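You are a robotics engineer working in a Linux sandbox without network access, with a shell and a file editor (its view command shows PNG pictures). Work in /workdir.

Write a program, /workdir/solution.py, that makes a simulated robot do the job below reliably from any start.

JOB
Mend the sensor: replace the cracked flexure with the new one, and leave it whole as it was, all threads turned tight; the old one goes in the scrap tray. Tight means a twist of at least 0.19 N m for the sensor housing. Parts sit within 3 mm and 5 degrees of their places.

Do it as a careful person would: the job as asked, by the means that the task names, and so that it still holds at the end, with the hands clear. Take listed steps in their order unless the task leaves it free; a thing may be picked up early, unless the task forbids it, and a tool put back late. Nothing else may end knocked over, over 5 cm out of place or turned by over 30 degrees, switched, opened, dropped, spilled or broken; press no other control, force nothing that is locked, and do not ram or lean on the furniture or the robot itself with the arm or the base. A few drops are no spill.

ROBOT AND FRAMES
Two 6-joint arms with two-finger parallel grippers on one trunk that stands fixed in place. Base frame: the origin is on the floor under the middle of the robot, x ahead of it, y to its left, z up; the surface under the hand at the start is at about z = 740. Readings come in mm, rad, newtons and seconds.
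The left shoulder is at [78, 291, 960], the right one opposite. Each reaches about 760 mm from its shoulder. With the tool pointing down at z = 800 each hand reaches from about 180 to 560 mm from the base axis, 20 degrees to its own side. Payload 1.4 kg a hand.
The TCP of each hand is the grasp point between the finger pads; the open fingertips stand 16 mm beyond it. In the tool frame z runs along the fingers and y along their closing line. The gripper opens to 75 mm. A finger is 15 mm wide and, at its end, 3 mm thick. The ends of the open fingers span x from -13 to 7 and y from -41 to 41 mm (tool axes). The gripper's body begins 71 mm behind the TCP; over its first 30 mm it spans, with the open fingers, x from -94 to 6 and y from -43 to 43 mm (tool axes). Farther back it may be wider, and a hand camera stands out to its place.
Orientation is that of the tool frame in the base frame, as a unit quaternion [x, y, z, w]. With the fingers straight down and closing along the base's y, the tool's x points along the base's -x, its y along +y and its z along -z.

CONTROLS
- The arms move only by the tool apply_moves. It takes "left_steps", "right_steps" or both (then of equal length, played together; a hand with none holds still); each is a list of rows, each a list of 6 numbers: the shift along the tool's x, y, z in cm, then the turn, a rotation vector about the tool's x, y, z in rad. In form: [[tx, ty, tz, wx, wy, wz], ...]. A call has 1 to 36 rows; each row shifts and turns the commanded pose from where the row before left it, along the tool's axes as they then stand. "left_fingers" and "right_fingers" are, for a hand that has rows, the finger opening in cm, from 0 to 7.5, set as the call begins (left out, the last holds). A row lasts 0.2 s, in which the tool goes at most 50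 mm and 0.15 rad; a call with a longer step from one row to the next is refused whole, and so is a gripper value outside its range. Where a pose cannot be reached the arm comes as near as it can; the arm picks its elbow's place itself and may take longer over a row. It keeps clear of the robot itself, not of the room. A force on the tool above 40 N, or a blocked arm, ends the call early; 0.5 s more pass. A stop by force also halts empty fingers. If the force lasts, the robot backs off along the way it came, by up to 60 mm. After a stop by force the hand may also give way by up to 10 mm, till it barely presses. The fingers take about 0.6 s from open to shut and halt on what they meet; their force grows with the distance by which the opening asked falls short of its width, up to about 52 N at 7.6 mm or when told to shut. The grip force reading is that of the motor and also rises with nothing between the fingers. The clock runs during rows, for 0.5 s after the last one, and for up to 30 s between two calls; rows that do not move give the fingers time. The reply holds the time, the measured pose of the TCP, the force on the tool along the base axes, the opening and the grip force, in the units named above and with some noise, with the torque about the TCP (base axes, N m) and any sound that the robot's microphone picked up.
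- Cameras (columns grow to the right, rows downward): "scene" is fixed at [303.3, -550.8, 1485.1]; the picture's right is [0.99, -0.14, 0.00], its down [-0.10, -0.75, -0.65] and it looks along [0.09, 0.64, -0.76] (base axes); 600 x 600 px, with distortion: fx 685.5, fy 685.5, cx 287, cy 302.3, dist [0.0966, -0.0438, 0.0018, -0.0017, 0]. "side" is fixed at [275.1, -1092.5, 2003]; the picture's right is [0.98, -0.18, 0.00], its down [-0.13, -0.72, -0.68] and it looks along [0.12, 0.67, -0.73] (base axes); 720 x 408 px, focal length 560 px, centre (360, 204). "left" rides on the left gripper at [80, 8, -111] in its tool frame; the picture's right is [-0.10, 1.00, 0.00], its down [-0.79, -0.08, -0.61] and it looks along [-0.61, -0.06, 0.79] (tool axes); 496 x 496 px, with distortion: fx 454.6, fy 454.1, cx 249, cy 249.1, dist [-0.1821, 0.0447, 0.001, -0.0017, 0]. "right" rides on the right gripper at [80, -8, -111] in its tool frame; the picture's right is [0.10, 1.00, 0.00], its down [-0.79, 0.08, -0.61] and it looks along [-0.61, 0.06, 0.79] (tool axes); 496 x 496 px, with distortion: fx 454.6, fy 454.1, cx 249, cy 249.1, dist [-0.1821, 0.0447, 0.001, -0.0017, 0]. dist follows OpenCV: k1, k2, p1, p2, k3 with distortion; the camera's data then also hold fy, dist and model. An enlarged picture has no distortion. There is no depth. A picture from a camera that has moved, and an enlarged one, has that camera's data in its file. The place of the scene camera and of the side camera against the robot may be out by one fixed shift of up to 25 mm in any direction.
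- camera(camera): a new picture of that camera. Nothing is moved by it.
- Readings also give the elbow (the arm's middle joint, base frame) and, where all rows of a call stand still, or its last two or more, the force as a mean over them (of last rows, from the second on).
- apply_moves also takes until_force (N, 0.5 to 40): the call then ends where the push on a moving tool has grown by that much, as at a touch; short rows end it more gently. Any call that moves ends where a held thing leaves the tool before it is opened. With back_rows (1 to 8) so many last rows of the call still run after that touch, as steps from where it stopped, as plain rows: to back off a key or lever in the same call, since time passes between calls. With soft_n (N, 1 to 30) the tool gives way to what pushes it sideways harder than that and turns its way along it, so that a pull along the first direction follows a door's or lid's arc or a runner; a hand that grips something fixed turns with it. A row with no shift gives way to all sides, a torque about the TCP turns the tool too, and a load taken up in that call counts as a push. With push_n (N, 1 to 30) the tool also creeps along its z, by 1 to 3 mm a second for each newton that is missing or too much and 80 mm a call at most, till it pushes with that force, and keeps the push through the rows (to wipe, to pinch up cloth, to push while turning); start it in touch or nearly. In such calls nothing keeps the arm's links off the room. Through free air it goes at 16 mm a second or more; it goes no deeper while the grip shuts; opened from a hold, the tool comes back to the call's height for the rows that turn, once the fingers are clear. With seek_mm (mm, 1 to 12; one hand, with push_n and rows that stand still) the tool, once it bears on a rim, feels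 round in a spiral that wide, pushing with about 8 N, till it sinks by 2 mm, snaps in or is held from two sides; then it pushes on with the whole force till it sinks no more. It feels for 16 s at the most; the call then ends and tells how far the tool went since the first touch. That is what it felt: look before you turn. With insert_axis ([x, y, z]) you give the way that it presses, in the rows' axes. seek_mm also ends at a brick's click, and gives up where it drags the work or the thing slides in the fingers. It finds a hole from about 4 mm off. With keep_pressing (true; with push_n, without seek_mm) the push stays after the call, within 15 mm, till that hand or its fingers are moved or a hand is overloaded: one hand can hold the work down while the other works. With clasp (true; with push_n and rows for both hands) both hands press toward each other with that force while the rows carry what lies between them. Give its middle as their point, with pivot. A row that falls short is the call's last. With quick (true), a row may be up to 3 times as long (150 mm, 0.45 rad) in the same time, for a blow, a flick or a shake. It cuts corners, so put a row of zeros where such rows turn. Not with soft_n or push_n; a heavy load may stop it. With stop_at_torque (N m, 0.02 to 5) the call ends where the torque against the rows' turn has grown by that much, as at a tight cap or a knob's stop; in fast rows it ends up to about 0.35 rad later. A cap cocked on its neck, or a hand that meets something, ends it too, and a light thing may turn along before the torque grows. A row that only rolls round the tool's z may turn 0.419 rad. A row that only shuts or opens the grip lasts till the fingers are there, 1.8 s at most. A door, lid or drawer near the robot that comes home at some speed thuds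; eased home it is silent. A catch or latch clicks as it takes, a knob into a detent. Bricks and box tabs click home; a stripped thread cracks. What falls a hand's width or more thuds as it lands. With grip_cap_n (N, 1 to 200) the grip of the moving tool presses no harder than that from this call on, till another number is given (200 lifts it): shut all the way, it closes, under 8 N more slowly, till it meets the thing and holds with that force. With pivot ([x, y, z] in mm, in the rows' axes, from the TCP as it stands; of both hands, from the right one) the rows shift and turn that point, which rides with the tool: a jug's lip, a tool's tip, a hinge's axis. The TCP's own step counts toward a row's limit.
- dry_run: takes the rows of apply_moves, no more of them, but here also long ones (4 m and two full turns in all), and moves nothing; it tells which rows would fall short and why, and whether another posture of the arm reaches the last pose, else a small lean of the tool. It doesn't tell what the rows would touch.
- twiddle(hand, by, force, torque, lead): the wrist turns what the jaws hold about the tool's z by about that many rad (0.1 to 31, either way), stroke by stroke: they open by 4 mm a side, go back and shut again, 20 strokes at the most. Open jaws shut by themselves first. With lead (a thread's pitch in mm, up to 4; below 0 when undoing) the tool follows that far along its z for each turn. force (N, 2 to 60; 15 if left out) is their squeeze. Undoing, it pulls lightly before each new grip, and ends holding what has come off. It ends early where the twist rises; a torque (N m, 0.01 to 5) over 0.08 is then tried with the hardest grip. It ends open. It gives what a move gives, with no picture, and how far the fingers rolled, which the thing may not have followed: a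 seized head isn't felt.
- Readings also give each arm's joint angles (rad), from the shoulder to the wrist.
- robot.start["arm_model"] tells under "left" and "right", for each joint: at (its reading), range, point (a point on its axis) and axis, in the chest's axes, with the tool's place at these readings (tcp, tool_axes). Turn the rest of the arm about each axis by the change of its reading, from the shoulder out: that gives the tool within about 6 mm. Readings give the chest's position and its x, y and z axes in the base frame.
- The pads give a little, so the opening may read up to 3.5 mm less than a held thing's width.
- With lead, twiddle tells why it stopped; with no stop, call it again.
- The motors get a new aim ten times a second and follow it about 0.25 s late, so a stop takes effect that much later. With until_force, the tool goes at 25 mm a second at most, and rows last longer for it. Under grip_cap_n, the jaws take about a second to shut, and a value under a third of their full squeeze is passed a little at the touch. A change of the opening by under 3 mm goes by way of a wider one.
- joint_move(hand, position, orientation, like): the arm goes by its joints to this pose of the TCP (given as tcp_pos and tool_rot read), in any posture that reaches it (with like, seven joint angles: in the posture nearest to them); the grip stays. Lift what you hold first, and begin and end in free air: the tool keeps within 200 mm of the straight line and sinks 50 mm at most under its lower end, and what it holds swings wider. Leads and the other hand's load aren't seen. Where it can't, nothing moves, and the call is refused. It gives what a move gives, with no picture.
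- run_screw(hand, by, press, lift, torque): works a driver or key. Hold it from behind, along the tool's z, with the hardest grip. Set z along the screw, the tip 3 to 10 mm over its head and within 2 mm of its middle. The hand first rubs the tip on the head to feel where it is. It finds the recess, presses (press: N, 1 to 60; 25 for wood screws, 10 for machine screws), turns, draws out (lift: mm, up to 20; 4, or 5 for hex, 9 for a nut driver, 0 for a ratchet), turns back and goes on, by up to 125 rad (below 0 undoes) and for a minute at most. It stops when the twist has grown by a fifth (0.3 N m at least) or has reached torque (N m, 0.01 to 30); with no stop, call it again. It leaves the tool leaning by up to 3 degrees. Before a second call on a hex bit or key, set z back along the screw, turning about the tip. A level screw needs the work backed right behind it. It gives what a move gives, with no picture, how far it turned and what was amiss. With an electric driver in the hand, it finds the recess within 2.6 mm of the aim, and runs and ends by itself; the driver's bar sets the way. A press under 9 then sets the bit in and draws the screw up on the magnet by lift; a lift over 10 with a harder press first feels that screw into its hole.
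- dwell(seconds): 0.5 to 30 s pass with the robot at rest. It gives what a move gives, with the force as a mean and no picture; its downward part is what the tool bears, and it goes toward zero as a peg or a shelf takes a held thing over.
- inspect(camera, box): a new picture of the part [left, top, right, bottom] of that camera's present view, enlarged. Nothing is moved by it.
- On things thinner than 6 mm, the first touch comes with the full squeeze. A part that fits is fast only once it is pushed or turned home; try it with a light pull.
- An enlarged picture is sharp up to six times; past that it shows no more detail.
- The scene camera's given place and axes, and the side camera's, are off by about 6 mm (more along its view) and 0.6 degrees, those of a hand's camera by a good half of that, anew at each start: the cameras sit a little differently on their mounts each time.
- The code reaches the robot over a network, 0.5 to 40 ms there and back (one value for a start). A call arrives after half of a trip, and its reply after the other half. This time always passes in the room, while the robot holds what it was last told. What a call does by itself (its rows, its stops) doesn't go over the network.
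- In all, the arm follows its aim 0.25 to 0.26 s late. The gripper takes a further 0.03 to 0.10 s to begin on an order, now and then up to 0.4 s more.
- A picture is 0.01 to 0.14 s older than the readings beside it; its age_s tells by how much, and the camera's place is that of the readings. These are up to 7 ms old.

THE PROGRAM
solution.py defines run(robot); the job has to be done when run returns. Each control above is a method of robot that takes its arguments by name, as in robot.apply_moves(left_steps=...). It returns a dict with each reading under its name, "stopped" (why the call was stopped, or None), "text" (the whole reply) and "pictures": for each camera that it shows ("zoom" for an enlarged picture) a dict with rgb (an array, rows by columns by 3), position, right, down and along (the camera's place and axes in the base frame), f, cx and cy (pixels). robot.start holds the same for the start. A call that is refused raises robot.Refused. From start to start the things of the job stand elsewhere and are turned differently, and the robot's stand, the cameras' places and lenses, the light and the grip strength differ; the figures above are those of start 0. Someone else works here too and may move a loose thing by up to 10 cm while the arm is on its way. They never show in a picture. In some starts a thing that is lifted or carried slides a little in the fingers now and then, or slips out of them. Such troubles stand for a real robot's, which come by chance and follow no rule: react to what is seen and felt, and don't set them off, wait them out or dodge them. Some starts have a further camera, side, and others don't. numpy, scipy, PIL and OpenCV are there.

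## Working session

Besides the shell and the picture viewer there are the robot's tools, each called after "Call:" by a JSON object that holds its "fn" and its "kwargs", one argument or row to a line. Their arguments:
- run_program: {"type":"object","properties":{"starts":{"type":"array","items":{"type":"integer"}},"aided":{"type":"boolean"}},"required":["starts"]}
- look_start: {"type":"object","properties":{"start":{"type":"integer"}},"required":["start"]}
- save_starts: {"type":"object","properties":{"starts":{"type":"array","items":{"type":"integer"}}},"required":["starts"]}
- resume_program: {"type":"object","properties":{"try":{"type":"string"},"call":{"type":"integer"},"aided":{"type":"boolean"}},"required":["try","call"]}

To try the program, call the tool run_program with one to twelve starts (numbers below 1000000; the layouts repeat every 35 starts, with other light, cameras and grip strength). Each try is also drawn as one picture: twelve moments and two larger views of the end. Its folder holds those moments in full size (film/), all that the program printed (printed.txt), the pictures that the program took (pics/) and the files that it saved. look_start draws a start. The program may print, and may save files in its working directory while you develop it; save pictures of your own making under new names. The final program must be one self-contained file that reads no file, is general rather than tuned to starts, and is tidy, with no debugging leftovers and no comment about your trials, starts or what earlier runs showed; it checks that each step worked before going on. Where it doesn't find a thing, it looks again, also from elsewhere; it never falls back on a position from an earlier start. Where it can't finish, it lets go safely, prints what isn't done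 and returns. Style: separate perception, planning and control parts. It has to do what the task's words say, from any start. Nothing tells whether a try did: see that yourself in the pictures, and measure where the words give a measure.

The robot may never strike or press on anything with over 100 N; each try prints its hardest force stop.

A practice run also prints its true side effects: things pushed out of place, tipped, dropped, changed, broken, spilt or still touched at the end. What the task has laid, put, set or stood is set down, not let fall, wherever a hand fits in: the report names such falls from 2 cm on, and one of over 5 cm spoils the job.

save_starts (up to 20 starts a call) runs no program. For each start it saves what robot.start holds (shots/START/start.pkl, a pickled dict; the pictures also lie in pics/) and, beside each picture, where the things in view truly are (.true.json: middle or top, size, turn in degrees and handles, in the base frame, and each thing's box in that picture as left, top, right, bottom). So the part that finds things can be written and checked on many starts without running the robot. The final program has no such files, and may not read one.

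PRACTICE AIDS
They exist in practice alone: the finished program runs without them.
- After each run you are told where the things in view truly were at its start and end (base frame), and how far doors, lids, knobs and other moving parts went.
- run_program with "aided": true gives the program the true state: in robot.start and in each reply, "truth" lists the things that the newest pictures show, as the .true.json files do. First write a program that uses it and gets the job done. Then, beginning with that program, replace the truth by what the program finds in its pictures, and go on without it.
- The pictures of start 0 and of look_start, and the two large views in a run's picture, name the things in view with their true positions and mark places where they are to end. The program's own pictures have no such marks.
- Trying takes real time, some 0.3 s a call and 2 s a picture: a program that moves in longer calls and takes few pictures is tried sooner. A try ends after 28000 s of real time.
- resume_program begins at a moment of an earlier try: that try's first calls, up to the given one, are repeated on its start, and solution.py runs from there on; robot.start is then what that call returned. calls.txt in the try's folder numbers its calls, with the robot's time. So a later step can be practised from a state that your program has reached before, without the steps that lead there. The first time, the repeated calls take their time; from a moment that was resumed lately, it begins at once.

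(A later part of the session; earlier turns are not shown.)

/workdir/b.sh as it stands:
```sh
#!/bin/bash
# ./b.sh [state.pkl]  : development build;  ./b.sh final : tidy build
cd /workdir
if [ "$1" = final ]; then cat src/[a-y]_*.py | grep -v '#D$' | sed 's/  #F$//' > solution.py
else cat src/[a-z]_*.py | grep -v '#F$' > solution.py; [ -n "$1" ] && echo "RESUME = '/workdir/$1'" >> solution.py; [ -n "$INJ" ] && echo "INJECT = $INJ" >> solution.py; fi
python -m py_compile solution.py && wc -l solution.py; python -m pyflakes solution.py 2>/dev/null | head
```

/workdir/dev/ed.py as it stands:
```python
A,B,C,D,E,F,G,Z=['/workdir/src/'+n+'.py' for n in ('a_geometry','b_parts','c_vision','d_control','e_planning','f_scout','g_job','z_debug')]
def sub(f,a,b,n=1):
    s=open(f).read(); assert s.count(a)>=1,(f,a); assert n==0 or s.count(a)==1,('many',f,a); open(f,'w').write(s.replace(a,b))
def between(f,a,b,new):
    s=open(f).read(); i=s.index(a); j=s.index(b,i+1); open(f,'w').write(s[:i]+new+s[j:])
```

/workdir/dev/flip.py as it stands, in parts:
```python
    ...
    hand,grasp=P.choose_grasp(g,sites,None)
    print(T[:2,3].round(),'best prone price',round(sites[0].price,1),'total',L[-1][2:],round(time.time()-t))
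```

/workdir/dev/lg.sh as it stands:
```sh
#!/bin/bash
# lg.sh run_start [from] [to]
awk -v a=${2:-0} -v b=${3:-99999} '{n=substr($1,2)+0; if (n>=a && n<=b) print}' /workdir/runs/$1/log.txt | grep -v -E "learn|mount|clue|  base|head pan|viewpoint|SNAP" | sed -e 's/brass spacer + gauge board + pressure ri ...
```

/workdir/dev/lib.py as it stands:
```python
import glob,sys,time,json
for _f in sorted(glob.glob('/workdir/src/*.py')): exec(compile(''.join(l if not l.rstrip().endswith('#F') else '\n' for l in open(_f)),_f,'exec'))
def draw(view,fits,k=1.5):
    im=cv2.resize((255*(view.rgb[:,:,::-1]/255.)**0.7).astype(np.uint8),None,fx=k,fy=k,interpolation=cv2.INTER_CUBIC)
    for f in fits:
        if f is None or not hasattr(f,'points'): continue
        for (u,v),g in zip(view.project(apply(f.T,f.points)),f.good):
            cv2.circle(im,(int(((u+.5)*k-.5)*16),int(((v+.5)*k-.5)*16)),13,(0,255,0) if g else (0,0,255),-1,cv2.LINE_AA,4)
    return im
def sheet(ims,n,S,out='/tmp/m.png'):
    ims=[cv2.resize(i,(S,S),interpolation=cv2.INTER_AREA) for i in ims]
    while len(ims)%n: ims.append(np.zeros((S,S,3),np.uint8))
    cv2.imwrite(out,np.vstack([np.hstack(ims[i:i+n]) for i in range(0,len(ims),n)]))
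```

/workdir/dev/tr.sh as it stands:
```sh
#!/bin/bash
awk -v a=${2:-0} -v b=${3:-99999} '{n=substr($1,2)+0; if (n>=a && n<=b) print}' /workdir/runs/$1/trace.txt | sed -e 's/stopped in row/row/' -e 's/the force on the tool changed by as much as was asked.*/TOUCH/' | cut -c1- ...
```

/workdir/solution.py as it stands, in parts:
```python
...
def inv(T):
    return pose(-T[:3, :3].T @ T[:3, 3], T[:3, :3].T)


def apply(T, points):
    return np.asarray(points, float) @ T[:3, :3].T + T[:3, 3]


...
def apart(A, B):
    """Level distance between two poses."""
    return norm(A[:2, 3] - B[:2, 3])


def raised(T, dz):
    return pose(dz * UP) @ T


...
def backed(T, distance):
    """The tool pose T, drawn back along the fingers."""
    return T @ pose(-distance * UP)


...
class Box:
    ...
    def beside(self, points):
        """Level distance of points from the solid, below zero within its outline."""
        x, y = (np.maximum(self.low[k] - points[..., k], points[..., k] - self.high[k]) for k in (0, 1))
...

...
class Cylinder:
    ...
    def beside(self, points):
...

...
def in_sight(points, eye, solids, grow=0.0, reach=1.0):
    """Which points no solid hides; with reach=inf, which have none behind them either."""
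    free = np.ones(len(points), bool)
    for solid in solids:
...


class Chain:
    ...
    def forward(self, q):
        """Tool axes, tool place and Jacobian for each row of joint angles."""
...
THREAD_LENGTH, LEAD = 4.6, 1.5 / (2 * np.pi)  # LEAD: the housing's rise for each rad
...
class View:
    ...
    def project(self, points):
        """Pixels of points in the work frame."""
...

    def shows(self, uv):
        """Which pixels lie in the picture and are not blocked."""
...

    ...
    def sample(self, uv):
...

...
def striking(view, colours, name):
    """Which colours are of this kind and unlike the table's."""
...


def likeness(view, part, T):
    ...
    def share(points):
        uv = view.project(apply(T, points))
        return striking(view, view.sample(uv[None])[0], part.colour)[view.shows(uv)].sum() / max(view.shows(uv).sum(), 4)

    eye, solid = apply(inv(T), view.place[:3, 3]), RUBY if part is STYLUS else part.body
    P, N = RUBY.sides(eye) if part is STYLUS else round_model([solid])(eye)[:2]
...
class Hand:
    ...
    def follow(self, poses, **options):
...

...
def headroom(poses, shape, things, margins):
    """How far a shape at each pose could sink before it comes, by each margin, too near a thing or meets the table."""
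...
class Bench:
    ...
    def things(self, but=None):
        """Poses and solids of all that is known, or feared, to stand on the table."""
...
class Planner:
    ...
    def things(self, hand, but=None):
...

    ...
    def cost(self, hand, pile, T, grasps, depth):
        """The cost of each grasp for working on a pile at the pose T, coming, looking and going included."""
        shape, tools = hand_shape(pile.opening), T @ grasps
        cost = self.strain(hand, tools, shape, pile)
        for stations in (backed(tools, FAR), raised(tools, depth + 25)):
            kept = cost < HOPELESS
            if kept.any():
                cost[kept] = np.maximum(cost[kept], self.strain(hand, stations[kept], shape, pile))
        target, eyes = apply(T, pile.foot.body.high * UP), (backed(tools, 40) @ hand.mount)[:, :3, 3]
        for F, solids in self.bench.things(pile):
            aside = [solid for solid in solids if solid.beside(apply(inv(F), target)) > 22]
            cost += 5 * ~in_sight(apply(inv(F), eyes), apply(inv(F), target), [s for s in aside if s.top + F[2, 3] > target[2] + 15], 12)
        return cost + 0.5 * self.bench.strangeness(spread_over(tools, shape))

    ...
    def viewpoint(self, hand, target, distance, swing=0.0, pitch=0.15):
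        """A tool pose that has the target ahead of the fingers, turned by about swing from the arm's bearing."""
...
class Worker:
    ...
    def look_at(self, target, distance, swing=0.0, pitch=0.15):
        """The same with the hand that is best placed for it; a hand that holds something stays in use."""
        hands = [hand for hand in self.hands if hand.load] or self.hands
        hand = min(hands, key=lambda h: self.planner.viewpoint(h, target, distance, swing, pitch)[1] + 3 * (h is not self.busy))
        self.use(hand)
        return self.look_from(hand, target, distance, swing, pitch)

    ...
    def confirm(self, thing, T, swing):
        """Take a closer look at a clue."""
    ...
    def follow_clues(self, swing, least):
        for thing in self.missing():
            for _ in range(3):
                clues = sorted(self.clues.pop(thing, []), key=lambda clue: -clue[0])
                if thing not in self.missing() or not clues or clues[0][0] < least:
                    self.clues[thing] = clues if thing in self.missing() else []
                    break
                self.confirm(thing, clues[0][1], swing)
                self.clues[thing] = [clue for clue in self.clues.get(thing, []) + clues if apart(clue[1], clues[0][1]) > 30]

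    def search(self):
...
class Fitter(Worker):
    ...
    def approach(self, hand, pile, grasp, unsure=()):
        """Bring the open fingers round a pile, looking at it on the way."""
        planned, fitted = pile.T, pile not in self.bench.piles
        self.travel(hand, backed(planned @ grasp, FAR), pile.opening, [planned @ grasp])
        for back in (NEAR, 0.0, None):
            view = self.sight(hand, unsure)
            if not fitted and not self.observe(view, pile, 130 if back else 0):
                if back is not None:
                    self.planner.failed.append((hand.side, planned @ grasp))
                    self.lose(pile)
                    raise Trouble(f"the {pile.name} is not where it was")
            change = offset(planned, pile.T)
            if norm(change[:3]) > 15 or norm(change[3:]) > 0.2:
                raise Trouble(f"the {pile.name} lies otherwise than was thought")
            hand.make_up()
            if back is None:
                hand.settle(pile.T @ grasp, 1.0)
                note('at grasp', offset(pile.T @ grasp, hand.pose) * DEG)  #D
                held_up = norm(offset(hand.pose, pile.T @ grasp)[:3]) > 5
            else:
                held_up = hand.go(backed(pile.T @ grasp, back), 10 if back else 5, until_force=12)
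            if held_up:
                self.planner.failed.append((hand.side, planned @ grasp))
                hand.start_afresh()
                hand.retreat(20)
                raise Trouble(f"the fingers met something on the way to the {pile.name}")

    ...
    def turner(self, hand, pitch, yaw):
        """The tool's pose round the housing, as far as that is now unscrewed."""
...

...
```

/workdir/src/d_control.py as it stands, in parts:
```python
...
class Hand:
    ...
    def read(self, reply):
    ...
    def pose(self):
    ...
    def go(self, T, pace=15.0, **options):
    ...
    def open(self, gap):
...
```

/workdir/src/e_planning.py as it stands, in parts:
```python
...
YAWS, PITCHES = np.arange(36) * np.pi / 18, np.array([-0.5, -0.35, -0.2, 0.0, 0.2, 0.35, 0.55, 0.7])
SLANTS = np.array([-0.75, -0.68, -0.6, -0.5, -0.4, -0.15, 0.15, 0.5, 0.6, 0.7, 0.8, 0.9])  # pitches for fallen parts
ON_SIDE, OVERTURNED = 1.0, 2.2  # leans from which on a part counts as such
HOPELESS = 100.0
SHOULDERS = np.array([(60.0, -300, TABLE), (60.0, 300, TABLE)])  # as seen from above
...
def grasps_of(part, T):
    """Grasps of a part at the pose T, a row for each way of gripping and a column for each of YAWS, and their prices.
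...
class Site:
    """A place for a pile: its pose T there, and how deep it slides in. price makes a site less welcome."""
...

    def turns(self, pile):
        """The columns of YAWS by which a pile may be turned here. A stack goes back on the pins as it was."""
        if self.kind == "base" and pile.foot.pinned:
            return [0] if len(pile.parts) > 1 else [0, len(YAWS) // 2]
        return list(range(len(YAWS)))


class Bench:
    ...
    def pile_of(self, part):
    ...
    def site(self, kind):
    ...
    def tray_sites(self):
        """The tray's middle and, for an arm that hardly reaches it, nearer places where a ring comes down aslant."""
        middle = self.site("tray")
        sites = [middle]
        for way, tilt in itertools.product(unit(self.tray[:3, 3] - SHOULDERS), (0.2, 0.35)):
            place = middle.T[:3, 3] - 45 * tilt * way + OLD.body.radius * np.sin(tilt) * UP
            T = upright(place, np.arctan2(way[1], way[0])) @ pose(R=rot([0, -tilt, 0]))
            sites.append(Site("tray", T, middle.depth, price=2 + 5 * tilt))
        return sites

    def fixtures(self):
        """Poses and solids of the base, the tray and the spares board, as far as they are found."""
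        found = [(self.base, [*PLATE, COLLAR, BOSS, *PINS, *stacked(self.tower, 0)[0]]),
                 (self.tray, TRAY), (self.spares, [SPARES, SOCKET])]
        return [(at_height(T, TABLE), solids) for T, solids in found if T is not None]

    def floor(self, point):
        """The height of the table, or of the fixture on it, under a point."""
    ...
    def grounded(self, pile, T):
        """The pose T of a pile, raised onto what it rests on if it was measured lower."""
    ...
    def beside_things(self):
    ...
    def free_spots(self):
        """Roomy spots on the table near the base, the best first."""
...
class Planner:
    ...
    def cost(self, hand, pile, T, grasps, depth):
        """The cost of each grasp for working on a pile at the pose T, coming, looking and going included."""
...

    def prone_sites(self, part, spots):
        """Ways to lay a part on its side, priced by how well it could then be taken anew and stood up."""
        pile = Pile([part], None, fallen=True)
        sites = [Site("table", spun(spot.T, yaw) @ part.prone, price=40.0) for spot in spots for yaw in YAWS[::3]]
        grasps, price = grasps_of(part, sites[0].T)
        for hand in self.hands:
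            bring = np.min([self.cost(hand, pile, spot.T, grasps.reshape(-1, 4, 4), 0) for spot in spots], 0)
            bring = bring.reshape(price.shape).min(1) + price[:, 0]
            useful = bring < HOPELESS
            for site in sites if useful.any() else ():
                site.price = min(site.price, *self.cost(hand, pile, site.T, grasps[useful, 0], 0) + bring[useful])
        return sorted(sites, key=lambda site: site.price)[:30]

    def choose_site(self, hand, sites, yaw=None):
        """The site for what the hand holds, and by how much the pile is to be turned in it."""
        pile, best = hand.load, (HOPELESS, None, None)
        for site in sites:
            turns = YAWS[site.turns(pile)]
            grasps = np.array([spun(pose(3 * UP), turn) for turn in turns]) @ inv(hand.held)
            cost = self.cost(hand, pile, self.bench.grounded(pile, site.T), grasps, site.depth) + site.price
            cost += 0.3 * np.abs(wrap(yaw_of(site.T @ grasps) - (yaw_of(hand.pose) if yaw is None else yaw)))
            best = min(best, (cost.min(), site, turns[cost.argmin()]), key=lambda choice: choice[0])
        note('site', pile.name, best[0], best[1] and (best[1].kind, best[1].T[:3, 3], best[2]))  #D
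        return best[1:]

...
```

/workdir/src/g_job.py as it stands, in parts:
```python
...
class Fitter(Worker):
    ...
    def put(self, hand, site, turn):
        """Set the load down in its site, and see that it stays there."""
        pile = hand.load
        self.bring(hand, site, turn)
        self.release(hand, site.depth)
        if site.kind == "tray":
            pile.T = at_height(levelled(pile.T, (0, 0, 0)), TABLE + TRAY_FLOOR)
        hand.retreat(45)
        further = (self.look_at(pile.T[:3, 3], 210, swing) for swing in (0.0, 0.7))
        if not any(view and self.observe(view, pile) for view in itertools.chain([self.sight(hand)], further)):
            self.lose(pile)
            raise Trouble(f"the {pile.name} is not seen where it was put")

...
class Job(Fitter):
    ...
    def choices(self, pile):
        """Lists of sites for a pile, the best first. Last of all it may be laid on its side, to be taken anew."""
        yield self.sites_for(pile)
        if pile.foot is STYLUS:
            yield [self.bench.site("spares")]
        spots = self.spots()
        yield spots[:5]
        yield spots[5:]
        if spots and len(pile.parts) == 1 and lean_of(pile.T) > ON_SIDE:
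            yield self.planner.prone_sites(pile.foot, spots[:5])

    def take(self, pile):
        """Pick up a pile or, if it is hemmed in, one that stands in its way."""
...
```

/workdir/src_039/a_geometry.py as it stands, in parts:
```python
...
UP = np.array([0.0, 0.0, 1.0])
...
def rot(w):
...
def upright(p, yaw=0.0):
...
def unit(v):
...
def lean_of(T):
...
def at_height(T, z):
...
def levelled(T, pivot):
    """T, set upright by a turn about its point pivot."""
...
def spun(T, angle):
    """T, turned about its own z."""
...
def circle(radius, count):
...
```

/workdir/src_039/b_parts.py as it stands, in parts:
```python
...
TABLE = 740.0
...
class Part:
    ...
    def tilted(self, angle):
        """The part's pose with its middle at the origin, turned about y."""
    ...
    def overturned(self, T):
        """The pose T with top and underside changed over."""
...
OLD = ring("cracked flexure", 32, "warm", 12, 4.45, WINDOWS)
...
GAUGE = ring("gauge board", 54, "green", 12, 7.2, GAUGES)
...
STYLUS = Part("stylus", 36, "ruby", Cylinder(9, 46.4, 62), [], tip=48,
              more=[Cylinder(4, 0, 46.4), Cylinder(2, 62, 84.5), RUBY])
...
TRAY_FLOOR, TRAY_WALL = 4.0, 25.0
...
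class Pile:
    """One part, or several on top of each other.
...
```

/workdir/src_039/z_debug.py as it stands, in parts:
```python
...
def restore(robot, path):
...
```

```bash
cd /workdir; cat > dev/flip2.py <<'EOF'
exec(open('/workdir/dev/lib.py').read())
note=lambda *a: None
job=restore(None,sys.argv[1]); b=job.bench; P=job.planner; P.failed=[]
g=b.pile_of(GAUGE); g.hints=[]; g.fallen=True
g.T=pose([459,56,740])@GAUGE.overturned(np.eye(4))
spots=b.free_spots(); print([(s.T[:2,3].round().tolist(),round(s.price,1)) for s in spots[:6]])
for hand in job.hands:
    G,price=grasps_of(GAUGE,g.T); c=P.cost(hand,g,g.T,G.reshape(-1,4,4),0).reshape(price.shape)
    print(hand.side,'take',SLANTS,c.min(1))
    for s in spots[:5]:
        cc=np.min([P.cost(hand,g,b.grounded(g,spun(s.T,y)@GAUGE.prone),G.reshape(-1,4,4),0).reshape(price.shape).min(1) for y in YAWS[::3]],0)
        print('   lay',cc)
print(GAUGE.prone, lean_of(GAUGE.prone))
EOF
python dev/flip2.py runs/042_start126/states/198.pkl
```

```text
[([254.0, 296.0], np.float64(4.8)), ([474.0, 401.0], np.float64(4.8)), ([209.0, 131.0], np.float64(5.0)), ([419.0, 406.0], np.float64(5.2)), ([194.0, 11.0], np.float64(6.6)), ([549.0, -129.0], np.float64(6.9))]
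left take [-0.75 -0.68 -0.6  -0.5  -0.4  -0.15  0.15  0.5   0.6   0.7   0.8   0.9 ] [102.33 102.17 101.82   4.29   2.31   0.72   0.45   1.11   1.29   1.42   1.79 100.89]
   lay [100.29 100.28 100.2  100.18 100.19 100.41 100.77 100.98 101.48 101.1  101.37 100.69]
   lay [  0.1    0.18   1.16 100.25 100.6  100.51 100.75 100.97 101.11 101.01 100.79 100.52]
   lay [  7.86 100.02 100.02 100.   100.   100.06 100.   100.08 100.   100.   100.   100.18]
   lay [  0.24   0.52   0.71 100.1  100.12 100.25 100.24 100.66 100.53 100.18 100.32 100.29]
   lay [100.   100.   100.   100.   100.   100.   100.02 100.   100.   100.   100.   100.  ]
right take [-0.75 -0.68 -0.6  -0.5  -0.4  -0.15  0.15  0.5   0.6   0.7   0.8   0.9 ] [102.33 102.11 101.77   5.4    5.     3.33 100.17   0.97   1.11   1.14   1.69 100.89]
   lay [  9.8  104.07 103.99 103.84 103.96 104.29 104.62 104.76 105.26 104.9  104.61 104.37]
   lay [105.73 105.72 105.81 105.86 105.93 106.19 106.4  106.68 106.89 106.82 106.58 106.25]
   lay [  1.03   1.11   3.08 100.21 100.68 100.18 100.18 100.2  100.13 100.14 100.16 100.2 ]
   lay [105.88 105.94 105.79 105.8  105.83 105.91 105.97 106.47 106.33 105.96 106.19 106.2 ]
   lay [100.   100.   100.   100.   100.   100.   100.01 100.02 100.   100.   100.   100.  ]
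[[ 0.    0.   -1.    6.  ]
 [ 0.    1.    0.    0.  ]
 [ 1.    0.    0.   25.15]
 [ 0.    0.    0.    1.  ]] 1.5707963267948963
```

```bash
cd /workdir; cat > /tmp/e.py <<'EOF'
exec(open('/workdir/dev/ed.py').read())
sub(E,'''        """Ways to lay a part on its side, priced by how well it could then be taken anew and stood up."""
        pile = Pile([part], None, fallen=True)
        sites = [Site("table", spun(spot.T, yaw) @ part.prone, price=40.0) for spot in spots for yaw in YAWS[::3]]
        grasps, price = grasps_of(part, sites[0].T)
''','''        """Ways to lay a part on its side, priced by how well it could then be taken anew and stood up.

        The part may come down a little aslant, as it tips the rest of the way by itself.
        """
        pile, aslant = Pile([part], None, fallen=True), pose(part.middle) @ part.tilted(-0.15)
        sites = [Site("table", spun(spot.T, yaw) @ part.prone, price=40.0) for spot in spots for yaw in YAWS[::3]]
        grasps, price = grasps_of(part, sites[0].T)
''')
sub(E,'''        return sorted(sites, key=lambda site: site.price)[:30]
''','''        sites.sort(key=lambda site: site.price)
        return [Site("table", site.T @ aslant, price=site.price) for site in sites[:30]]
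''')
EOF
python /tmp/e.py; ./b.sh; python dev/flip.py runs/042_start126/states/198.pkl; ls runs/035_start110/states | tr '\n' ' '
```

```text
2556 solution.py
[254. 296.] best prone price 7.9 total (np.float64(46.40247257757888), 'left', np.float64(28.647889756541154)) 10
[474. 401.] best prone price 7.8 total (np.float64(30.50092925355375), 'left', np.float64(-51.56620156177411)) 11
[209. 131.] best prone price 7.5 total (np.float64(18.2670736830108), 'right', np.float64(28.647889756541154)) 11
[419. 406.] best prone price 8.0 total (np.float64(32.88547741572612), 'left', np.float64(-51.56620156177411)) 10
[459.  56.] best prone price 7.5 total (np.float64(47.73377166256023), 'left', np.float64(28.647889756541154)) 13
[194.  11.] best prone price 10.3 total (np.float64(14.411231028044064), 'right', np.float64(28.647889756541154)) 8
[ 549. -129.] best prone price 10.3 total (np.float64(26.473328057465736), 'right', np.float64(28.647889756541154)) 9
[204. 211.] best prone price 10.3 total (np.float64(48.900976152419396), 'left', np.float64(28.647889756541154)) 10
[476. 112.] best prone price 7.5 total (np.float64(51.63774794308836), 'left', np.float64(28.647889756541154)) 10
[270.  91.] best prone price 10.3 total (np.float64(44.69480149288096), 'left', np.float64(28.647889756541154)) 10
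[420. -26.] best prone price 10.3 total (np.float64(26.8124176495828), 'left', np.float64(-51.56620156177411)) 13
0.pkl 101.pkl 114.pkl 122.pkl 133.pkl 141.pkl 153.pkl 166.pkl 179.pkl 198.pkl 20.pkl 216.pkl 229.pkl 241.pkl 250.pkl 262.pkl 270.pkl 281.pkl 31.pkl 332.pkl 383.pkl 394.pkl 400.pkl 411.pkl 422.pkl 434.pkl 44.pkl 486.pkl 534.pkl 542.pkl 548.pkl 560.pkl 570.pkl 583.pkl 593.pkl 605.pkl 613.pkl 662.pkl 675.pkl 688.pkl 93.pkl 
```

```bash
cd /workdir; cat > dev/flip3.py <<'EOF'
exec(open('/workdir/dev/lib.py').read())
note=lambda *a: None
job=restore(None,sys.argv[1]); b=job.bench; P=job.planner; P.failed=[]
g=b.pile_of(GAUGE); g.hints=[]; g.fallen=True
g.T=pose([459,56,740])@GAUGE.overturned(np.eye(4))
spots=b.free_spots(); sites=P.prone_sites(GAUGE,spots[:5])
print([(s.T[:2,3].round().tolist(),round(float(s.price),1)) for s in sites])
im=np.dstack([b.bare*200,(b.beside_things()<14)*255,b.bare*0]).astype(np.uint8)[::-1,::-1]; cv2.imwrite('/tmp/m.png',cv2.resize(im,None,fx=4,fy=4,interpolation=0))
for hand in job.hands:
    G,price=grasps_of(GAUGE,g.T); c=P.cost(hand,g,g.T,G.reshape(-1,4,4),0).reshape(price.shape)
    print(hand.side,'take',c.min(1))
    cc=np.min([P.cost(hand,g,b.grounded(g,s.T),G.reshape(-1,4,4),0).reshape(price.shape).min(1)+s.price for s in sites],0)
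    print('   lay',cc)
EOF
python dev/flip3.py runs/042_start126/states/198.pkl
```

```text
[([191.0, 6.0], 7.5), ([189.0, 8.0], 7.5), ([251.0, 291.0], 14.8), ([477.0, 396.0], 17.7), ([422.0, 401.0], 18.0), ([254.0, 291.0], 20.9), ([260.0, 296.0], 40.0), ([260.0, 299.0], 40.0), ([257.0, 302.0], 40.0), ([254.0, 302.0], 40.0), ([251.0, 302.0], 40.0), ([249.0, 299.0], 40.0), ([249.0, 296.0], 40.0), ([249.0, 293.0], 40.0), ([257.0, 291.0], 40.0), ([260.0, 293.0], 40.0), ([480.0, 401.0], 40.0), ([480.0, 404.0], 40.0), ([477.0, 407.0], 40.0), ([474.0, 407.0], 40.0), ([471.0, 407.0], 40.0), ([469.0, 404.0], 40.0), ([469.0, 401.0], 40.0), ([469.0, 398.0], 40.0), ([471.0, 396.0], 40.0), ([474.0, 396.0], 40.0), ([480.0, 398.0], 40.0), ([215.0, 131.0], 40.0), ([215.0, 134.0], 40.0), ([212.0, 137.0], 40.0)]
left take [102.33 102.17 101.82   4.29   2.31   0.72   0.45   1.11   1.29   1.42   1.79 100.89]
   lay [ 40.05  40.08  40.11  40.45 108.31 107.92 111.27 112.59 110.26 109.44  47.94  20.2 ]
right take [102.33 102.11 101.77   5.4    5.     3.33 100.17   0.97   1.11   1.14   1.69 100.89]
   lay [ 32.46  30.45  30.67 107.91 108.31 107.92 111.27 112.59 110.26 109.44 108.61 108.09]
```

View /tmp/m.png

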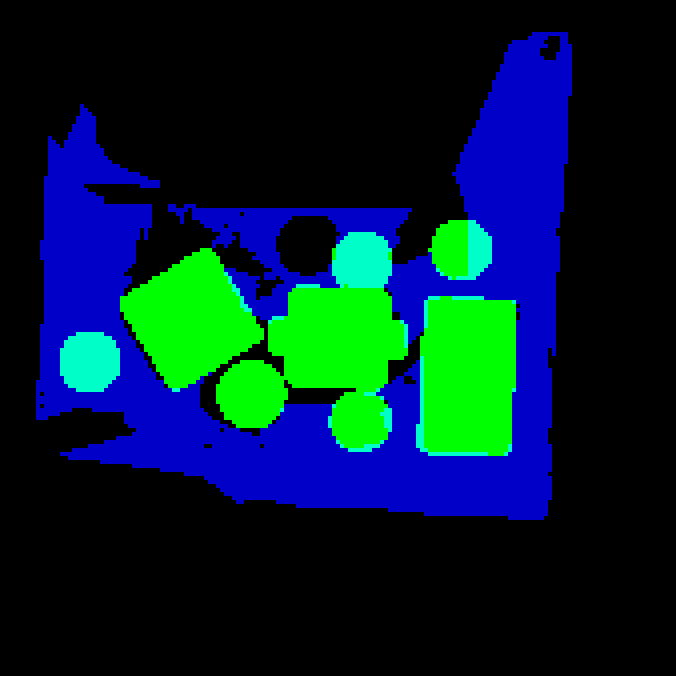

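```bash
cd /workdir; cat > /tmp/e.py <<'EOF'
exec(open('/workdir/dev/ed.py').read())
sub(E,'''    def turns(self, pile):
''','''    def aslant(self, part, way, tilt, back=0.0):
        """The site for a part that comes down on its edge, high on the side of way, and tips flat when let go."""
        place = self.T[:3, 3] - back * way + part.body.radius * np.sin(tilt) * UP
        T = upright(place, np.arctan2(way[1], way[0])) @ pose(R=rot([0, -tilt, 0]))
        return Site(self.kind, T, self.depth, self.price + 2 + 5 * tilt)

    def variants(self, part):
        """The site and, for a part that is taken up from its side, those that need less of a turn."""
        return [self, *(self.aslant(part, way, 0.6) for way in circle(1.0, 8) if part is not STYLUS)]

    def turns(self, pile):
''')
between(E,'''        middle = self.site("tray")
''','    def fixtures(','''        middle, ways = self.site("tray"), unit(self.tray[:3, 3] - SHOULDERS)
        return [middle, *(middle.aslant(OLD, way, tilt, 45 * tilt) for way in ways for tilt in (0.2, 0.35))]

''')
between(E,'    def prone_sites(','    def choose_site(','''    def prone_sites(self, part, spots):
        """Ways to lay a part on its side, priced by how well it could then be taken anew and stood up.

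        The part may come down a little aslant, as it tips the rest of the way by itself.
        """
        pile, aslant = Pile([part], None, fallen=True), pose(part.middle) @ part.tilted(-0.15)
        sites = [Site("table", spun(spot.T, yaw) @ part.prone, price=40.0) for spot in spots for yaw in YAWS[::3]]
        goals = [self.bench.site("spares")] if part is STYLUS else [*spots[0].variants(part), *spots[1:]]
        grasps, price = grasps_of(part, sites[0].T)
        for hand in self.hands:
            bring = [self.cost(hand, pile, goal.T, grasps.reshape(-1, 4, 4), goal.depth) for goal in goals]
            bring = np.min(bring, 0).reshape(price.shape).min(1) + price[:, 0]
            useful = bring < HOPELESS
            for site in sites if useful.any() else ():
                site.price = min(site.price, *self.cost(hand, pile, site.T, grasps[useful, 0], 0) + bring[useful])
        return [Site("table", site.T @ aslant, price=site.price) for site in sites]

''')
sub(G,'''        spots = self.spots()
        yield spots[:5]
        yield spots[5:]
        if spots and len(pile.parts) == 1 and lean_of(pile.T) > ON_SIDE:
            yield self.planner.prone_sites(pile.foot, spots[:5])
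''','''        else:
            on_side = ON_SIDE < lean_of(pile.T) < OVERTURNED
            for spots in self.spots()[:5], self.bench.free_spots()[5:]:
                yield [site for spot in spots for site in spot.variants(pile.foot)] if on_side else spots
        if self.spots() and len(pile.parts) == 1 and lean_of(pile.T) > ON_SIDE:
            yield self.planner.prone_sites(pile.foot, self.bench.free_spots()[:6])
''')
sub(G,'''        if site.kind == "tray":
            pile.T = at_height(levelled(pile.T, (0, 0, 0)), TABLE + TRAY_FLOOR)
''','''        if site.kind == "tray" or 0.1 < lean_of(site.T) < ON_SIDE:
            pile.T = at_height(levelled(pile.T, (0, 0, 0)), self.bench.floor(pile.T[:3, 3]))
''')
EOF
python /tmp/e.py; ./b.sh; grep -n "def choices" -A14 src/g_job.py
```

```text
2562 solution.py
299:    def choices(self, pile):
300-        """Lists of sites for a pile, the best first. Last of all it may be laid on its side, to be taken anew."""
301-        yield self.sites_for(pile)
302-        if pile.foot is STYLUS:
303-            yield [self.bench.site("spares")]
304-        else:
305-            on_side = ON_SIDE < lean_of(pile.T) < OVERTURNED
306-            for spots in self.spots()[:5], self.bench.free_spots()[5:]:
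307-                yield [site for spot in spots for site in spot.variants(pile.foot)] if on_side else spots
308-        if self.spots() and len(pile.parts) == 1 and lean_of(pile.T) > ON_SIDE:
309-            yield self.planner.prone_sites(pile.foot, self.bench.free_spots()[:6])
310-
311-    def take(self, pile):
312-        """Pick up a pile or, if it is hemmed in, one that stands in its way."""
313-        near = [other for other in self.bench.piles if other is not pile and other.T is not None
```

```bash
cd /workdir; cat > /tmp/e.py <<'EOF'
exec(open('/workdir/dev/ed.py').read())
between(G,'''        else:
            on_side = ON_SIDE''','    def take(self','''        spots, lean = self.spots(), lean_of(pile.T)
        for some in (spots[:5], spots[5:]) if pile.foot is not STYLUS else ():
            on_side = ON_SIDE < lean < OVERTURNED
            yield [site for spot in some for site in spot.variants(pile.foot)] if on_side else some
        if spots and len(pile.parts) == 1 and lean > ON_SIDE:
            yield self.planner.prone_sites(pile.foot, spots[:6])

''')
EOF
python /tmp/e.py; ./b.sh; sed -i 's/spots\[:5\])$/spots[:6])/; s/round(sites\[0\].price,1)/round(min(s.price for s in sites),1)/' dev/flip.py;  python dev/flip.py runs/042_start126/states/198.pkl
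```

```text
2562 solution.py
[254. 296.] best prone price 0.7 total (np.float64(13.251556244179657), 'left', np.float64(28.647889756541154)) 21
[474. 401.] best prone price 0.4 total (np.float64(18.48229892556346), 'left', np.float64(-45.83662361046587)) 18
[209. 131.] best prone price 0.4 total (np.float64(9.128251959433738), 'right', np.float64(28.647889756541154)) 21
[419. 406.] best prone price 0.5 total (np.float64(17.765155812204306), 'left', np.float64(-51.56620156177411)) 16
[459.  56.] best prone price 0.4 total (np.float64(19.627911691954335), 'left', np.float64(-45.83662361046587)) 18
[194.  11.] best prone price 0.4 total (np.float64(5.272409304467005), 'right', np.float64(28.647889756541154)) 17
[ 549. -129.] best prone price 0.4 total (np.float64(17.334506333888676), 'right', np.float64(28.647889756541154)) 17
[204. 211.] best prone price 0.4 total (np.float64(23.810026205734694), 'left', np.float64(28.647889756541154)) 15
[476. 112.] best prone price 0.4 total (np.float64(21.634541208763107), 'left', np.float64(-45.83662361046587)) 22
[270.  91.] best prone price 0.4 total (np.float64(15.301104702660997), 'right', np.float64(-51.56620156177411)) 18
[420. -26.] best prone price 0.4 total (np.float64(19.64281673592558), 'left', np.float64(-45.83662361046587)) 22
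```

```bash
cd /workdir; ./b.sh runs/042_start126/states/198.pkl; cat >> solution.py <<'EOF'
_bg = bears_gauges
def bears_gauges(view, T, z):
    r = _bg(view, T, z)
    return None if r is None else not r
EOF
grep -n -E "^(19[6-9]|200) " runs/042_start126/calls.txt | head; head -3 runs/042_start126/calls.txt
```

```text
2563 solution.py
196:196 368.9 s dry_run
197:197 372.2 s apply_moves
198:198 372.3 s camera
199:199 379.9 s dry_run
200:200 382.3 s apply_moves
1 5.5 s dry_run
2 8.7 s apply_moves
3 8.9 s dry_run
```

Call:
{"fn": "resume_program", "kwargs": {
  "try": "042_start126",
  "call": 198
}}

```text
start 126: the program ran to its end; ended at 1032 s after 305 calls; force stops 0; side effects: none; picture: runs/043_start126/film.png
truly, at the start (base frame, mm): new flexure middle [273.0, 57.0, 746.0], turned -34.0 degrees; stylus middle [375.0, 90.0, 821.0], turned -90.0 degrees; sensor housing middle [375.0, 90.0, 793.0], turned -90.0 degrees; scrap tray top [387.0, 271.0, 744.0], turned -56.0 degrees; long lens middle [465.0, -310.0, 774.0], turned -90.0 degrees; lens cap middle [385.0, -312.0, 752.0], turned -90.0 degrees; ring light middle [380.0, -232.0, 752.0], turned -90.0 degrees; spacer middle [310.0, -315.0, 761.0], turned -90.0 degrees; camera middle [465.0, -232.0, 766.0], turned -90.0 degrees; grey projector board middle [340.0, -270.0, 748.0], turned -90.0 degrees; diffuser ring middle [292.0, -232.0, 751.0], turned -90.0 degrees; knurled nut middle [255.0, -315.0, 754.0], turned -90.0 degrees; marker ball middle [200.0, -290.0, 761.0], turned -90.0 degrees; face plate middle [470.0, -520.0, 760.0], turned -90.0 degrees; camera head base middle [325.0, -520.0, 772.0], turned -90.0 degrees; face plate rest middle [470.0, -520.0,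 748.0], turned -90.0 degrees
truly, at the end (base frame, mm): new flexure middle [375.0, 90.0, 778.0], turned 89.0 degrees; brass spacer middle [375.0, 90.0, 789.0], turned 89.0 degrees; gauge board middle [375.0, 90.0, 800.0], turned 89.0 degrees; pressure ring middle [375.0, 90.0, 811.0], turned 90.0 degrees; stylus middle [376.0, 89.0, 822.0], turned -40.0 degrees; sensor housing middle [375.0, 90.0, 793.0], turned 86.0 degrees; cracked flexure middle [387.0, 271.0, 750.0], turned -125.0 degrees; scrap tray top [387.0, 271.0, 744.0], turned -56.0 degrees; spacer middle [310.0, -315.0, 761.0], turned -90.0 degrees; long lens middle [465.0, -310.0, 774.0], turned -90.0 degrees; lens cap middle [385.0, -312.0, 752.0], turned -90.0 degrees; knurled nut middle [255.0, -315.0, 754.0], turned -90.0 degrees; ring light middle [380.0, -232.0, 752.0], turned -90.0 degrees; diffuser ring middle [292.0, -232.0, 751.0], turned -90.0 degrees; grey projector board middle [340.0, -270.0, 748.0], turned -90.0 degrees; marker ball middle [200.0, -290.0, 761.0], turned -90.0 degrees
Trying again: the fingers met something on the way to the brass spacer.
Trying again: the gauge board lies otherwise than was thought.
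Trying again: the left hand has no way to where it should go.
Trying again: the left hand has no way to where it should go.
The sensor is mended and the cracked flexure lies in the scrap tray.
```

```bash
cd /workdir; ./b.sh; W=170 dev/lg.sh 043_start126 240 400 | grep -v -E "  site|STEP|100.00" | head -70; W=200 dev/tr.sh 043_start126 239 256
```

```text
2562 solution.py
[240] lowered 44.01 [ 1.62 0.2 44.01 0.14 -0.63 0.15]
[243] hold NEW 0.96 217 [0.49 0.16 1.12 0.52 0.67 4.25]
[246] lowered 2.76 [-0.03 0.08 2.76 -0.31 0.14 0.1 ]
[249] observe NEW 0.93 236 [-0.65 -0.04 -1.93 0.62 -0.21 -0.94] 
[249] seated NEW [ -0.73 -0.07 0.83 -0.11 -0.49 179.17]
[249] grasp S 0.96 left 20.05
[252] observe S 0.94 180 [-0.53 -1.31 -1.19 0.24 0.31 2.31] 
[254] observe S 0.94 182 [ 0.44 1.19 0.39 0.48 -0.09 0.33] 
[256] !!! TROUBLE the fingers met something on the way to the S 
[256] grasp S 3.00 right 31.51
[273] observe S 0.84 163 [ 5.46 -0.65 -0.37 -0.26 -0.59 -1.02] 
[275] observe S 0.77 149 [-0.37 0.55 0.37 0.25 0.05 -0.07] 
[277] observe S 0.77 148 [-0.74 0.28 0.92 0.06 0.11 0.52] 
[280] at grasp [ 0.07 0.29 0.63 0.04 -0.12 0.29]
[283] hold S 0.75 127 [-0.55 -0.03 -0.51 -0.61 -0.59 -0.75]
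[283] site S 1.25 ('base', ([364.46, 86.46, 784. ]), (3.141592653589793))
[286] hold S 0.71 120 [ 0.25 0.06 -0.19 0.17 -0.01 -0.05]
[288] hold S 0.71 121 [ 0.12 -0.05 -0.2 -0.05 0.07 -0.05]
[294] lowered -0.65 [-0.22 0.04 -0.65 0.41 1.06 -0.31]
[297] observe S 0.83 124 [ 1.78 -0.92 1.75 -0.53 -1.49 -0.17] 
[297] seated S [ 1.16 -0.69 1.22 -0.68 0.18 179.54]
[297] grasp G 2.29 right 31.51
[300] observe G 0.78 135 [ 1.73 2.55 10.24 -151.3 96.98 1.14] 
[300] !!! TROUBLE the G lies otherwise than was thought 
[300] grasp G 5.61 left -45.84
[305] observe G 0.70 122 [ 0.27 -6.86 1.28 -1.51 0.07 -0.82] 
[307] observe G 0.75 130 [ 0.85 -0.4 -0.01 -0.15 -0.32 1.09] 
[309] observe G 0.79 137 [-0.66 0.76 0.79 0.29 0.27 -0.54] 
[310] at grasp [ 0.14 -0.3 -0.05 -0.16 0.13 0.18]
[313] hold G 0.85 121 [-0.29 -0.15 -0.04 -0.4 -0.1 -0.41]
[313] site G 14.67 ('table', ([254.46, 347.39, 766.05]), (4.363323129985824))
[313] !!! TROUBLE the left hand has no way to where it should go 
[316] hold G 0.87 125 [-0.12 -0.09 0.18 -0.13 -0.04 -0.1 ]
[316] site G 26.29 ('table', ([254.46, 347.39, 766.05]), (4.537856055185257))
[316] !!! TROUBLE the left hand has no way to where it should go 
[319] hold G 0.88 126 [-0.12 -0.07 0.2 0.15 -0.02 0.18]
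[319] site G 41.84 ('table', ([259.6 , 344.43, 766.05]), (4.363323129985824))
[322] hold G 0.82 119 [-1. -0.1 1.66 0.19 0.04 -0.24]
[324] lowered -1.75 [-6.49 -2.3 -1.75 -0.73 2.48 0.62]
[327] observe G 0.77 134 [ 1.53 0.98 1.53 -3.37 4.93 -0.33] 
[327] grasp G 3.22 left -81.28
[330] observe G 0.73 156 [ 3.58 0.41 -5.43 -1.36 -0.39 0.05] 
[332] observe G 0.70 149 [-0.5 0.65 2.6 1.13 0.77 0.39] 
[334] observe G 0.62 133 [-0.17 -0.69 1.11 2.4 1.07 0.05] 
[335] at grasp [ 0.02 0.62 -0.65 0.18 -0.18 0.2 ]
[338] hold G 0.61 102 [-0.58 -0.26 0.5 0.03 -0.02 -0.14]
[338] site G 0.25 ('table', ([472.42, -3.4 , 766.05]), (4.71238898038469))
[341] hold G 0.61 102 [-0.36 -0.04 0.47 0.1 0.24 0.16]
[343] lowered -0.93 [ 2.13 -1.75 -0.93 -0.72 -0.4 0.24]
[346] observe G 0.62 134 [ -2.75 5.38 -0.64 -13.78 -8.72 -0.62] 
[346] grasp G 9.30 right -50.30
[351] observe G 0.75 159 [-0.59 4.33 -1.63 1.24 2.58 -0.73] 
[353] observe G 0.75 157 [-0.64 -0.8 0.96 -1.61 -2.07 0.22] 
[355] observe G 0.79 161 [-0.04 -0.4 0.27 -0.3 -0.08 -0.15] 
[356] at grasp [ 0.56 0.44 0.24 0.17 0.28 -0.08]
[359] hold G 0.75 138 [ 1.42 -0.02 2.49 0.45 0.26 0.2 ]
[359] site G 7.77 ('table', ([239.46, 76.46, 754.2 ]), (4.71238898038469))
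[362] hold G 0.73 135 [-0.12 0.01 -0.08 0.11 -0.42 0.07]
[364] lowered -1.13 [-3.45 5.65 -1.13 2.29 1.73 0.31]
[367] observe G 0.71 145 [-2.85 -1.89 -1.75 0.28 0.56 -0.43] 
[367] grasp G 0.97 right 31.51
[370] observe G 0.61 130 [-2.83 1.75 -1.33 0.91 0.85 1.72] 
[372] observe G 0.69 148 [-1.84 0.72 1.47 -0.92 -1.14 -1.75] 
[374] observe G 0.64 138 [ 0.16 -0. 0.35 0.21 0.23 2.44] 
[375] at grasp [-0.21 0.07 -0.72 -0.41 -0.08 -0.26]
[378] hold G 0.62 113 [ 0.56 0.24 -0.39 0.1 0.01 0.05]
[378] site G 0.37 ('base', ([364.46, 86.46, 794. ]), (3.141592653589793))
[381] hold G 0.62 113 [ 0.04 -0.01 -0.13 0.11 0.08 -0.02]
[383] hold G 0.57 104 [-0.02 -0. -0.03 0.05 0.06 0.12]
[385] lowered -0.40 [ 1.35 0.76 -0.4 -0.06 0.02 -0.23]
[239 428s] l n=36 l_force=10 p=[362.7  86.3 838.1] lag=[-0.3  2.4 52.1  0.3 -0.2  0.2] yaw=8 F=[2.2, -1.5, 2.1] T=[0.07, 0.02, 0.03] gap=49.6 row 3 (left hand): TOUCH
[240 430s] l n=36 l_force=13 p=[362.5  86.3 836.8] lag=[-0.5  2.4 50.8  0.4 -0.2  0.1] yaw=8 F=[-3.2, 2.6, 0.9] T=[0.04, -0.02, -0.03] gap=49.6 row 7 (left hand): TOUCH
[241 432s] l n=5  p=[362.5  86.6 853.4] lag=[-1.7  2.1 -3.3  0.2  0.4  0.1] yaw=8 F=[0.6, 0.0, -3.3] T=[0.02, -0.05, -0.02] gap=49.6  
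[242 432s] l n=2  p=[362.4  86.7 848.8] lag=[-1.1  2.1  0.   0.4 -0.1  0.1] yaw=8 F=[0.1, -0.4, 0.4] T=[0.05, 0.0, 0.0] gap=49.6  
[244 434s] l n=3  p=[360.7  86.1 841.4] lag=[-1.1  2.1 -0.6  0.1  0.2 -0.6] yaw=11 F=[1.4, -0.1, -0.1] T=[0.03, 0.08, 0.0] gap=49.6  
[245 438s] l n=20 l_force=8 p=[360.7  85.9 797.4] lag=[-1.1  2.1 10.4 -0.1  0.4 -0.6] yaw=12 F=[-3.0, 2.2, 0.5] T=[0.07, 0.05, -0.01] gap=49.6 row 18 (left hand): TOUCH
[246 439s] l n=8 l_force=10 p=[360.7  86.1 796.7] lag=[-1.1  2.3  9.7 -0.2  0.3 -0.5] yaw=12 F=[1.9, -1.6, 0.9] T=[0.12, 0.01, -0.03] gap=49.6 row 3 (left hand): TOUCH
[247 441s] l n=3 fingers=6.6 p=[361.2  85.5 797.1] lag=[-0.7  1.5  0.4 -0.2  0.1 -0.4] yaw=12 F=[-2.1, 1.6, 0.6] T=[0.02, -0.02, 0.0] gap=66.2  
[248 442s] l n=4  p=[346.6  83.  837.6] lag=[-0.1  1.8 -1.7 -0.2  0.2 -0.4] yaw=12 F=[1.1, 0.0, -2.1] T=[-0.05, -0.01, -0.03] gap=66.2  
[251 446s] l n=13 fingers=6.2 p=[451.5 -50.6 832.9] lag=[ 2.2  0.9  1.7 -0.2 -0.3  0.4] yaw=-32 F=[-5.0, 5.0, 0.0] T=[0.02, -0.04, 0.06] gap=62.5  
[253 449s] l n=6 l_force=12 p=[458.5 -61.3 793.2] lag=[-0.7  1.1  2.3 -0.3 -0.1 -0.5] yaw=-30 F=[0.3, -0.2, 1.2] T=[0.0, -0.01, -0.07] gap=62.5  
[255 450s] l n=7 l_force=12 p=[462.3 -62.  780.6] lag=[-9.   4.5 15.4 -0.5  0.3 -1.1] yaw=-30 F=[5.9, -5.9, -1.3] T=[0.02, 0.08, 0.0] gap=62.5 row 4 (left hand): TOUCH
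[256 452s] l n=3  p=[456.2 -57.1 797.7] lag=[-0.1  1.5 -1.6 -0.  -0.3  0.1] yaw=-30 F=[5.9, -4.3, -1.4] T=[-0.04, -0.03, 0.03] gap=62.5  
```

```bash
cd /workdir; cat > /tmp/e.py <<'EOF'
exec(open('/workdir/dev/ed.py').read())
sub(G,'''            else:
                held_up = hand.go(backed(pile.T @ grasp, back), 10 if back else 5, until_force=12)
''','''            else:  # one stop may be the joints' friction
                held_up = all(hand.go(backed(pile.T @ grasp, back), 10 if back else 5, until_force=12) for _ in (0, 1))
''')
EOF
python /tmp/e.py; ./b.sh final; awk 'length>120 {print FILENAME": "FNR": "length": "$0}' solution.py; ./b.sh
```

```text
2438 solution.py
solution.py: 317: 132:         R, p, _ = self.forward(np.linspace(first, last, int(np.abs(last - first) @ [400, 400, 300, 250, 200, 80] / pace / 1.5) + 2))
solution.py: 787: 121:         return striking(view, view.sample(uv[None])[0], part.colour)[view.shows(uv)].sum() / max(view.shows(uv).sum(), 4)
solution.py: 1555: 137:             cost += 5 * ~in_sight(apply(inv(F), eyes), apply(inv(F), target), [s for s in aside if s.top + F[2, 3] > target[2] + 15], 12)
solution.py: 1660: 121:             room = np.minimum(headroom(poses, shape, [robot], (2,))[0] + 8, headroom(poses, shape, others, (beside,))[0])
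solution.py: 1875: 128:         hand = min(hands, key=lambda h: self.planner.viewpoint(h, target, distance, swing, pitch)[1] + 3 * (h is not self.busy))
solution.py: 1954: 124:                 self.clues[thing] = [clue for clue in self.clues.get(thing, []) + clues if apart(clue[1], clues[0][1]) > 30]
solution.py: 2120: 124:         stopped = hand.follow([raised(self.turner(hand, pitch, start + turn), held * turn * LEAD - push) for turn in turns],
2562 solution.py
```

```bash
cd /workdir; cat > /tmp/e.py <<'EOF'
exec(open('/workdir/dev/ed.py').read())
sub(A,'''        R, p, _ = self.forward(np.linspace(first, last, int(np.abs(last - first) @ [400, 400, 300, 250, 200, 80] / pace / 1.5) + 2))
''','''        length = np.abs(last - first) @ [400, 400, 300, 250, 200, 80] / 1.5  # about the way of the tool
        R, p, _ = self.forward(np.linspace(first, last, int(length / pace) + 2))
''')
sub(C,'''        uv = view.project(apply(T, points))
        return striking(view, view.sample(uv[None])[0], part.colour)[view.shows(uv)].sum() / max(view.shows(uv).sum(), 4)
''','''        uv = view.project(apply(T, points))
        seen = view.shows(uv)
        return striking(view, view.sample(uv[None])[0], part.colour)[seen].sum() / max(seen.sum(), 4)
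''')
sub(E,'''        for F, solids in self.bench.things(pile):
            aside = [solid for solid in solids if solid.beside(apply(inv(F), target)) > 22]
            cost += 5 * ~in_sight(apply(inv(F), eyes), apply(inv(F), target), [s for s in aside if s.top + F[2, 3] > target[2] + 15], 12)
''','''        for frame, solids in self.bench.things(pile):
            local = apply(inv(frame), target)
            screens = [solid for solid in solids if solid.beside(local) > 22 and solid.top > local[2] + 15]
            cost += 5 * ~in_sight(apply(inv(frame), eyes), local, screens, 12)
''')
sub(E,'''            room = np.minimum(headroom(poses, shape, [robot], (2,))[0] + 8, headroom(poses, shape, others, (beside,))[0])
''','''            room = np.minimum(headroom(poses, shape, [robot], (2,)) + 8, headroom(poses, shape, others, (beside,)))[0]
''')
sub(F,'''        hands = [hand for hand in self.hands if hand.load] or self.hands
        hand = min(hands, key=lambda h: self.planner.viewpoint(h, target, distance, swing, pitch)[1] + 3 * (h is not self.busy))
''','''        def cost(hand):
            return self.planner.viewpoint(hand, target, distance, swing, pitch)[1] + 3 * (hand is not self.busy)

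        hand = min([hand for hand in self.hands if hand.load] or self.hands, key=cost)
''')
sub(F,'''                self.confirm(thing, clues[0][1], swing)
                self.clues[thing] = [clue for clue in self.clues.get(thing, []) + clues if apart(clue[1], clues[0][1]) > 30]
''','''                place = clues[0][1]
                self.confirm(thing, place, swing)
                self.clues[thing] = [clue for clue in self.clues.get(thing, []) + clues if apart(clue[1], place) > 30]
''')
sub(G,'''        stopped = hand.follow([raised(self.turner(hand, pitch, start + turn), held * turn * LEAD - push) for turn in turns],
                              **options)
''','''        way = [raised(self.turner(hand, pitch, start + turn), held * turn * LEAD - push) for turn in turns]
        stopped = hand.follow(way, **options)
''')
EOF
python /tmp/e.py; ./b.sh final; awk 'length>120' solution.py; ./b.sh; cp -r src src_044
```

```text
2444 solution.py
2568 solution.py
```

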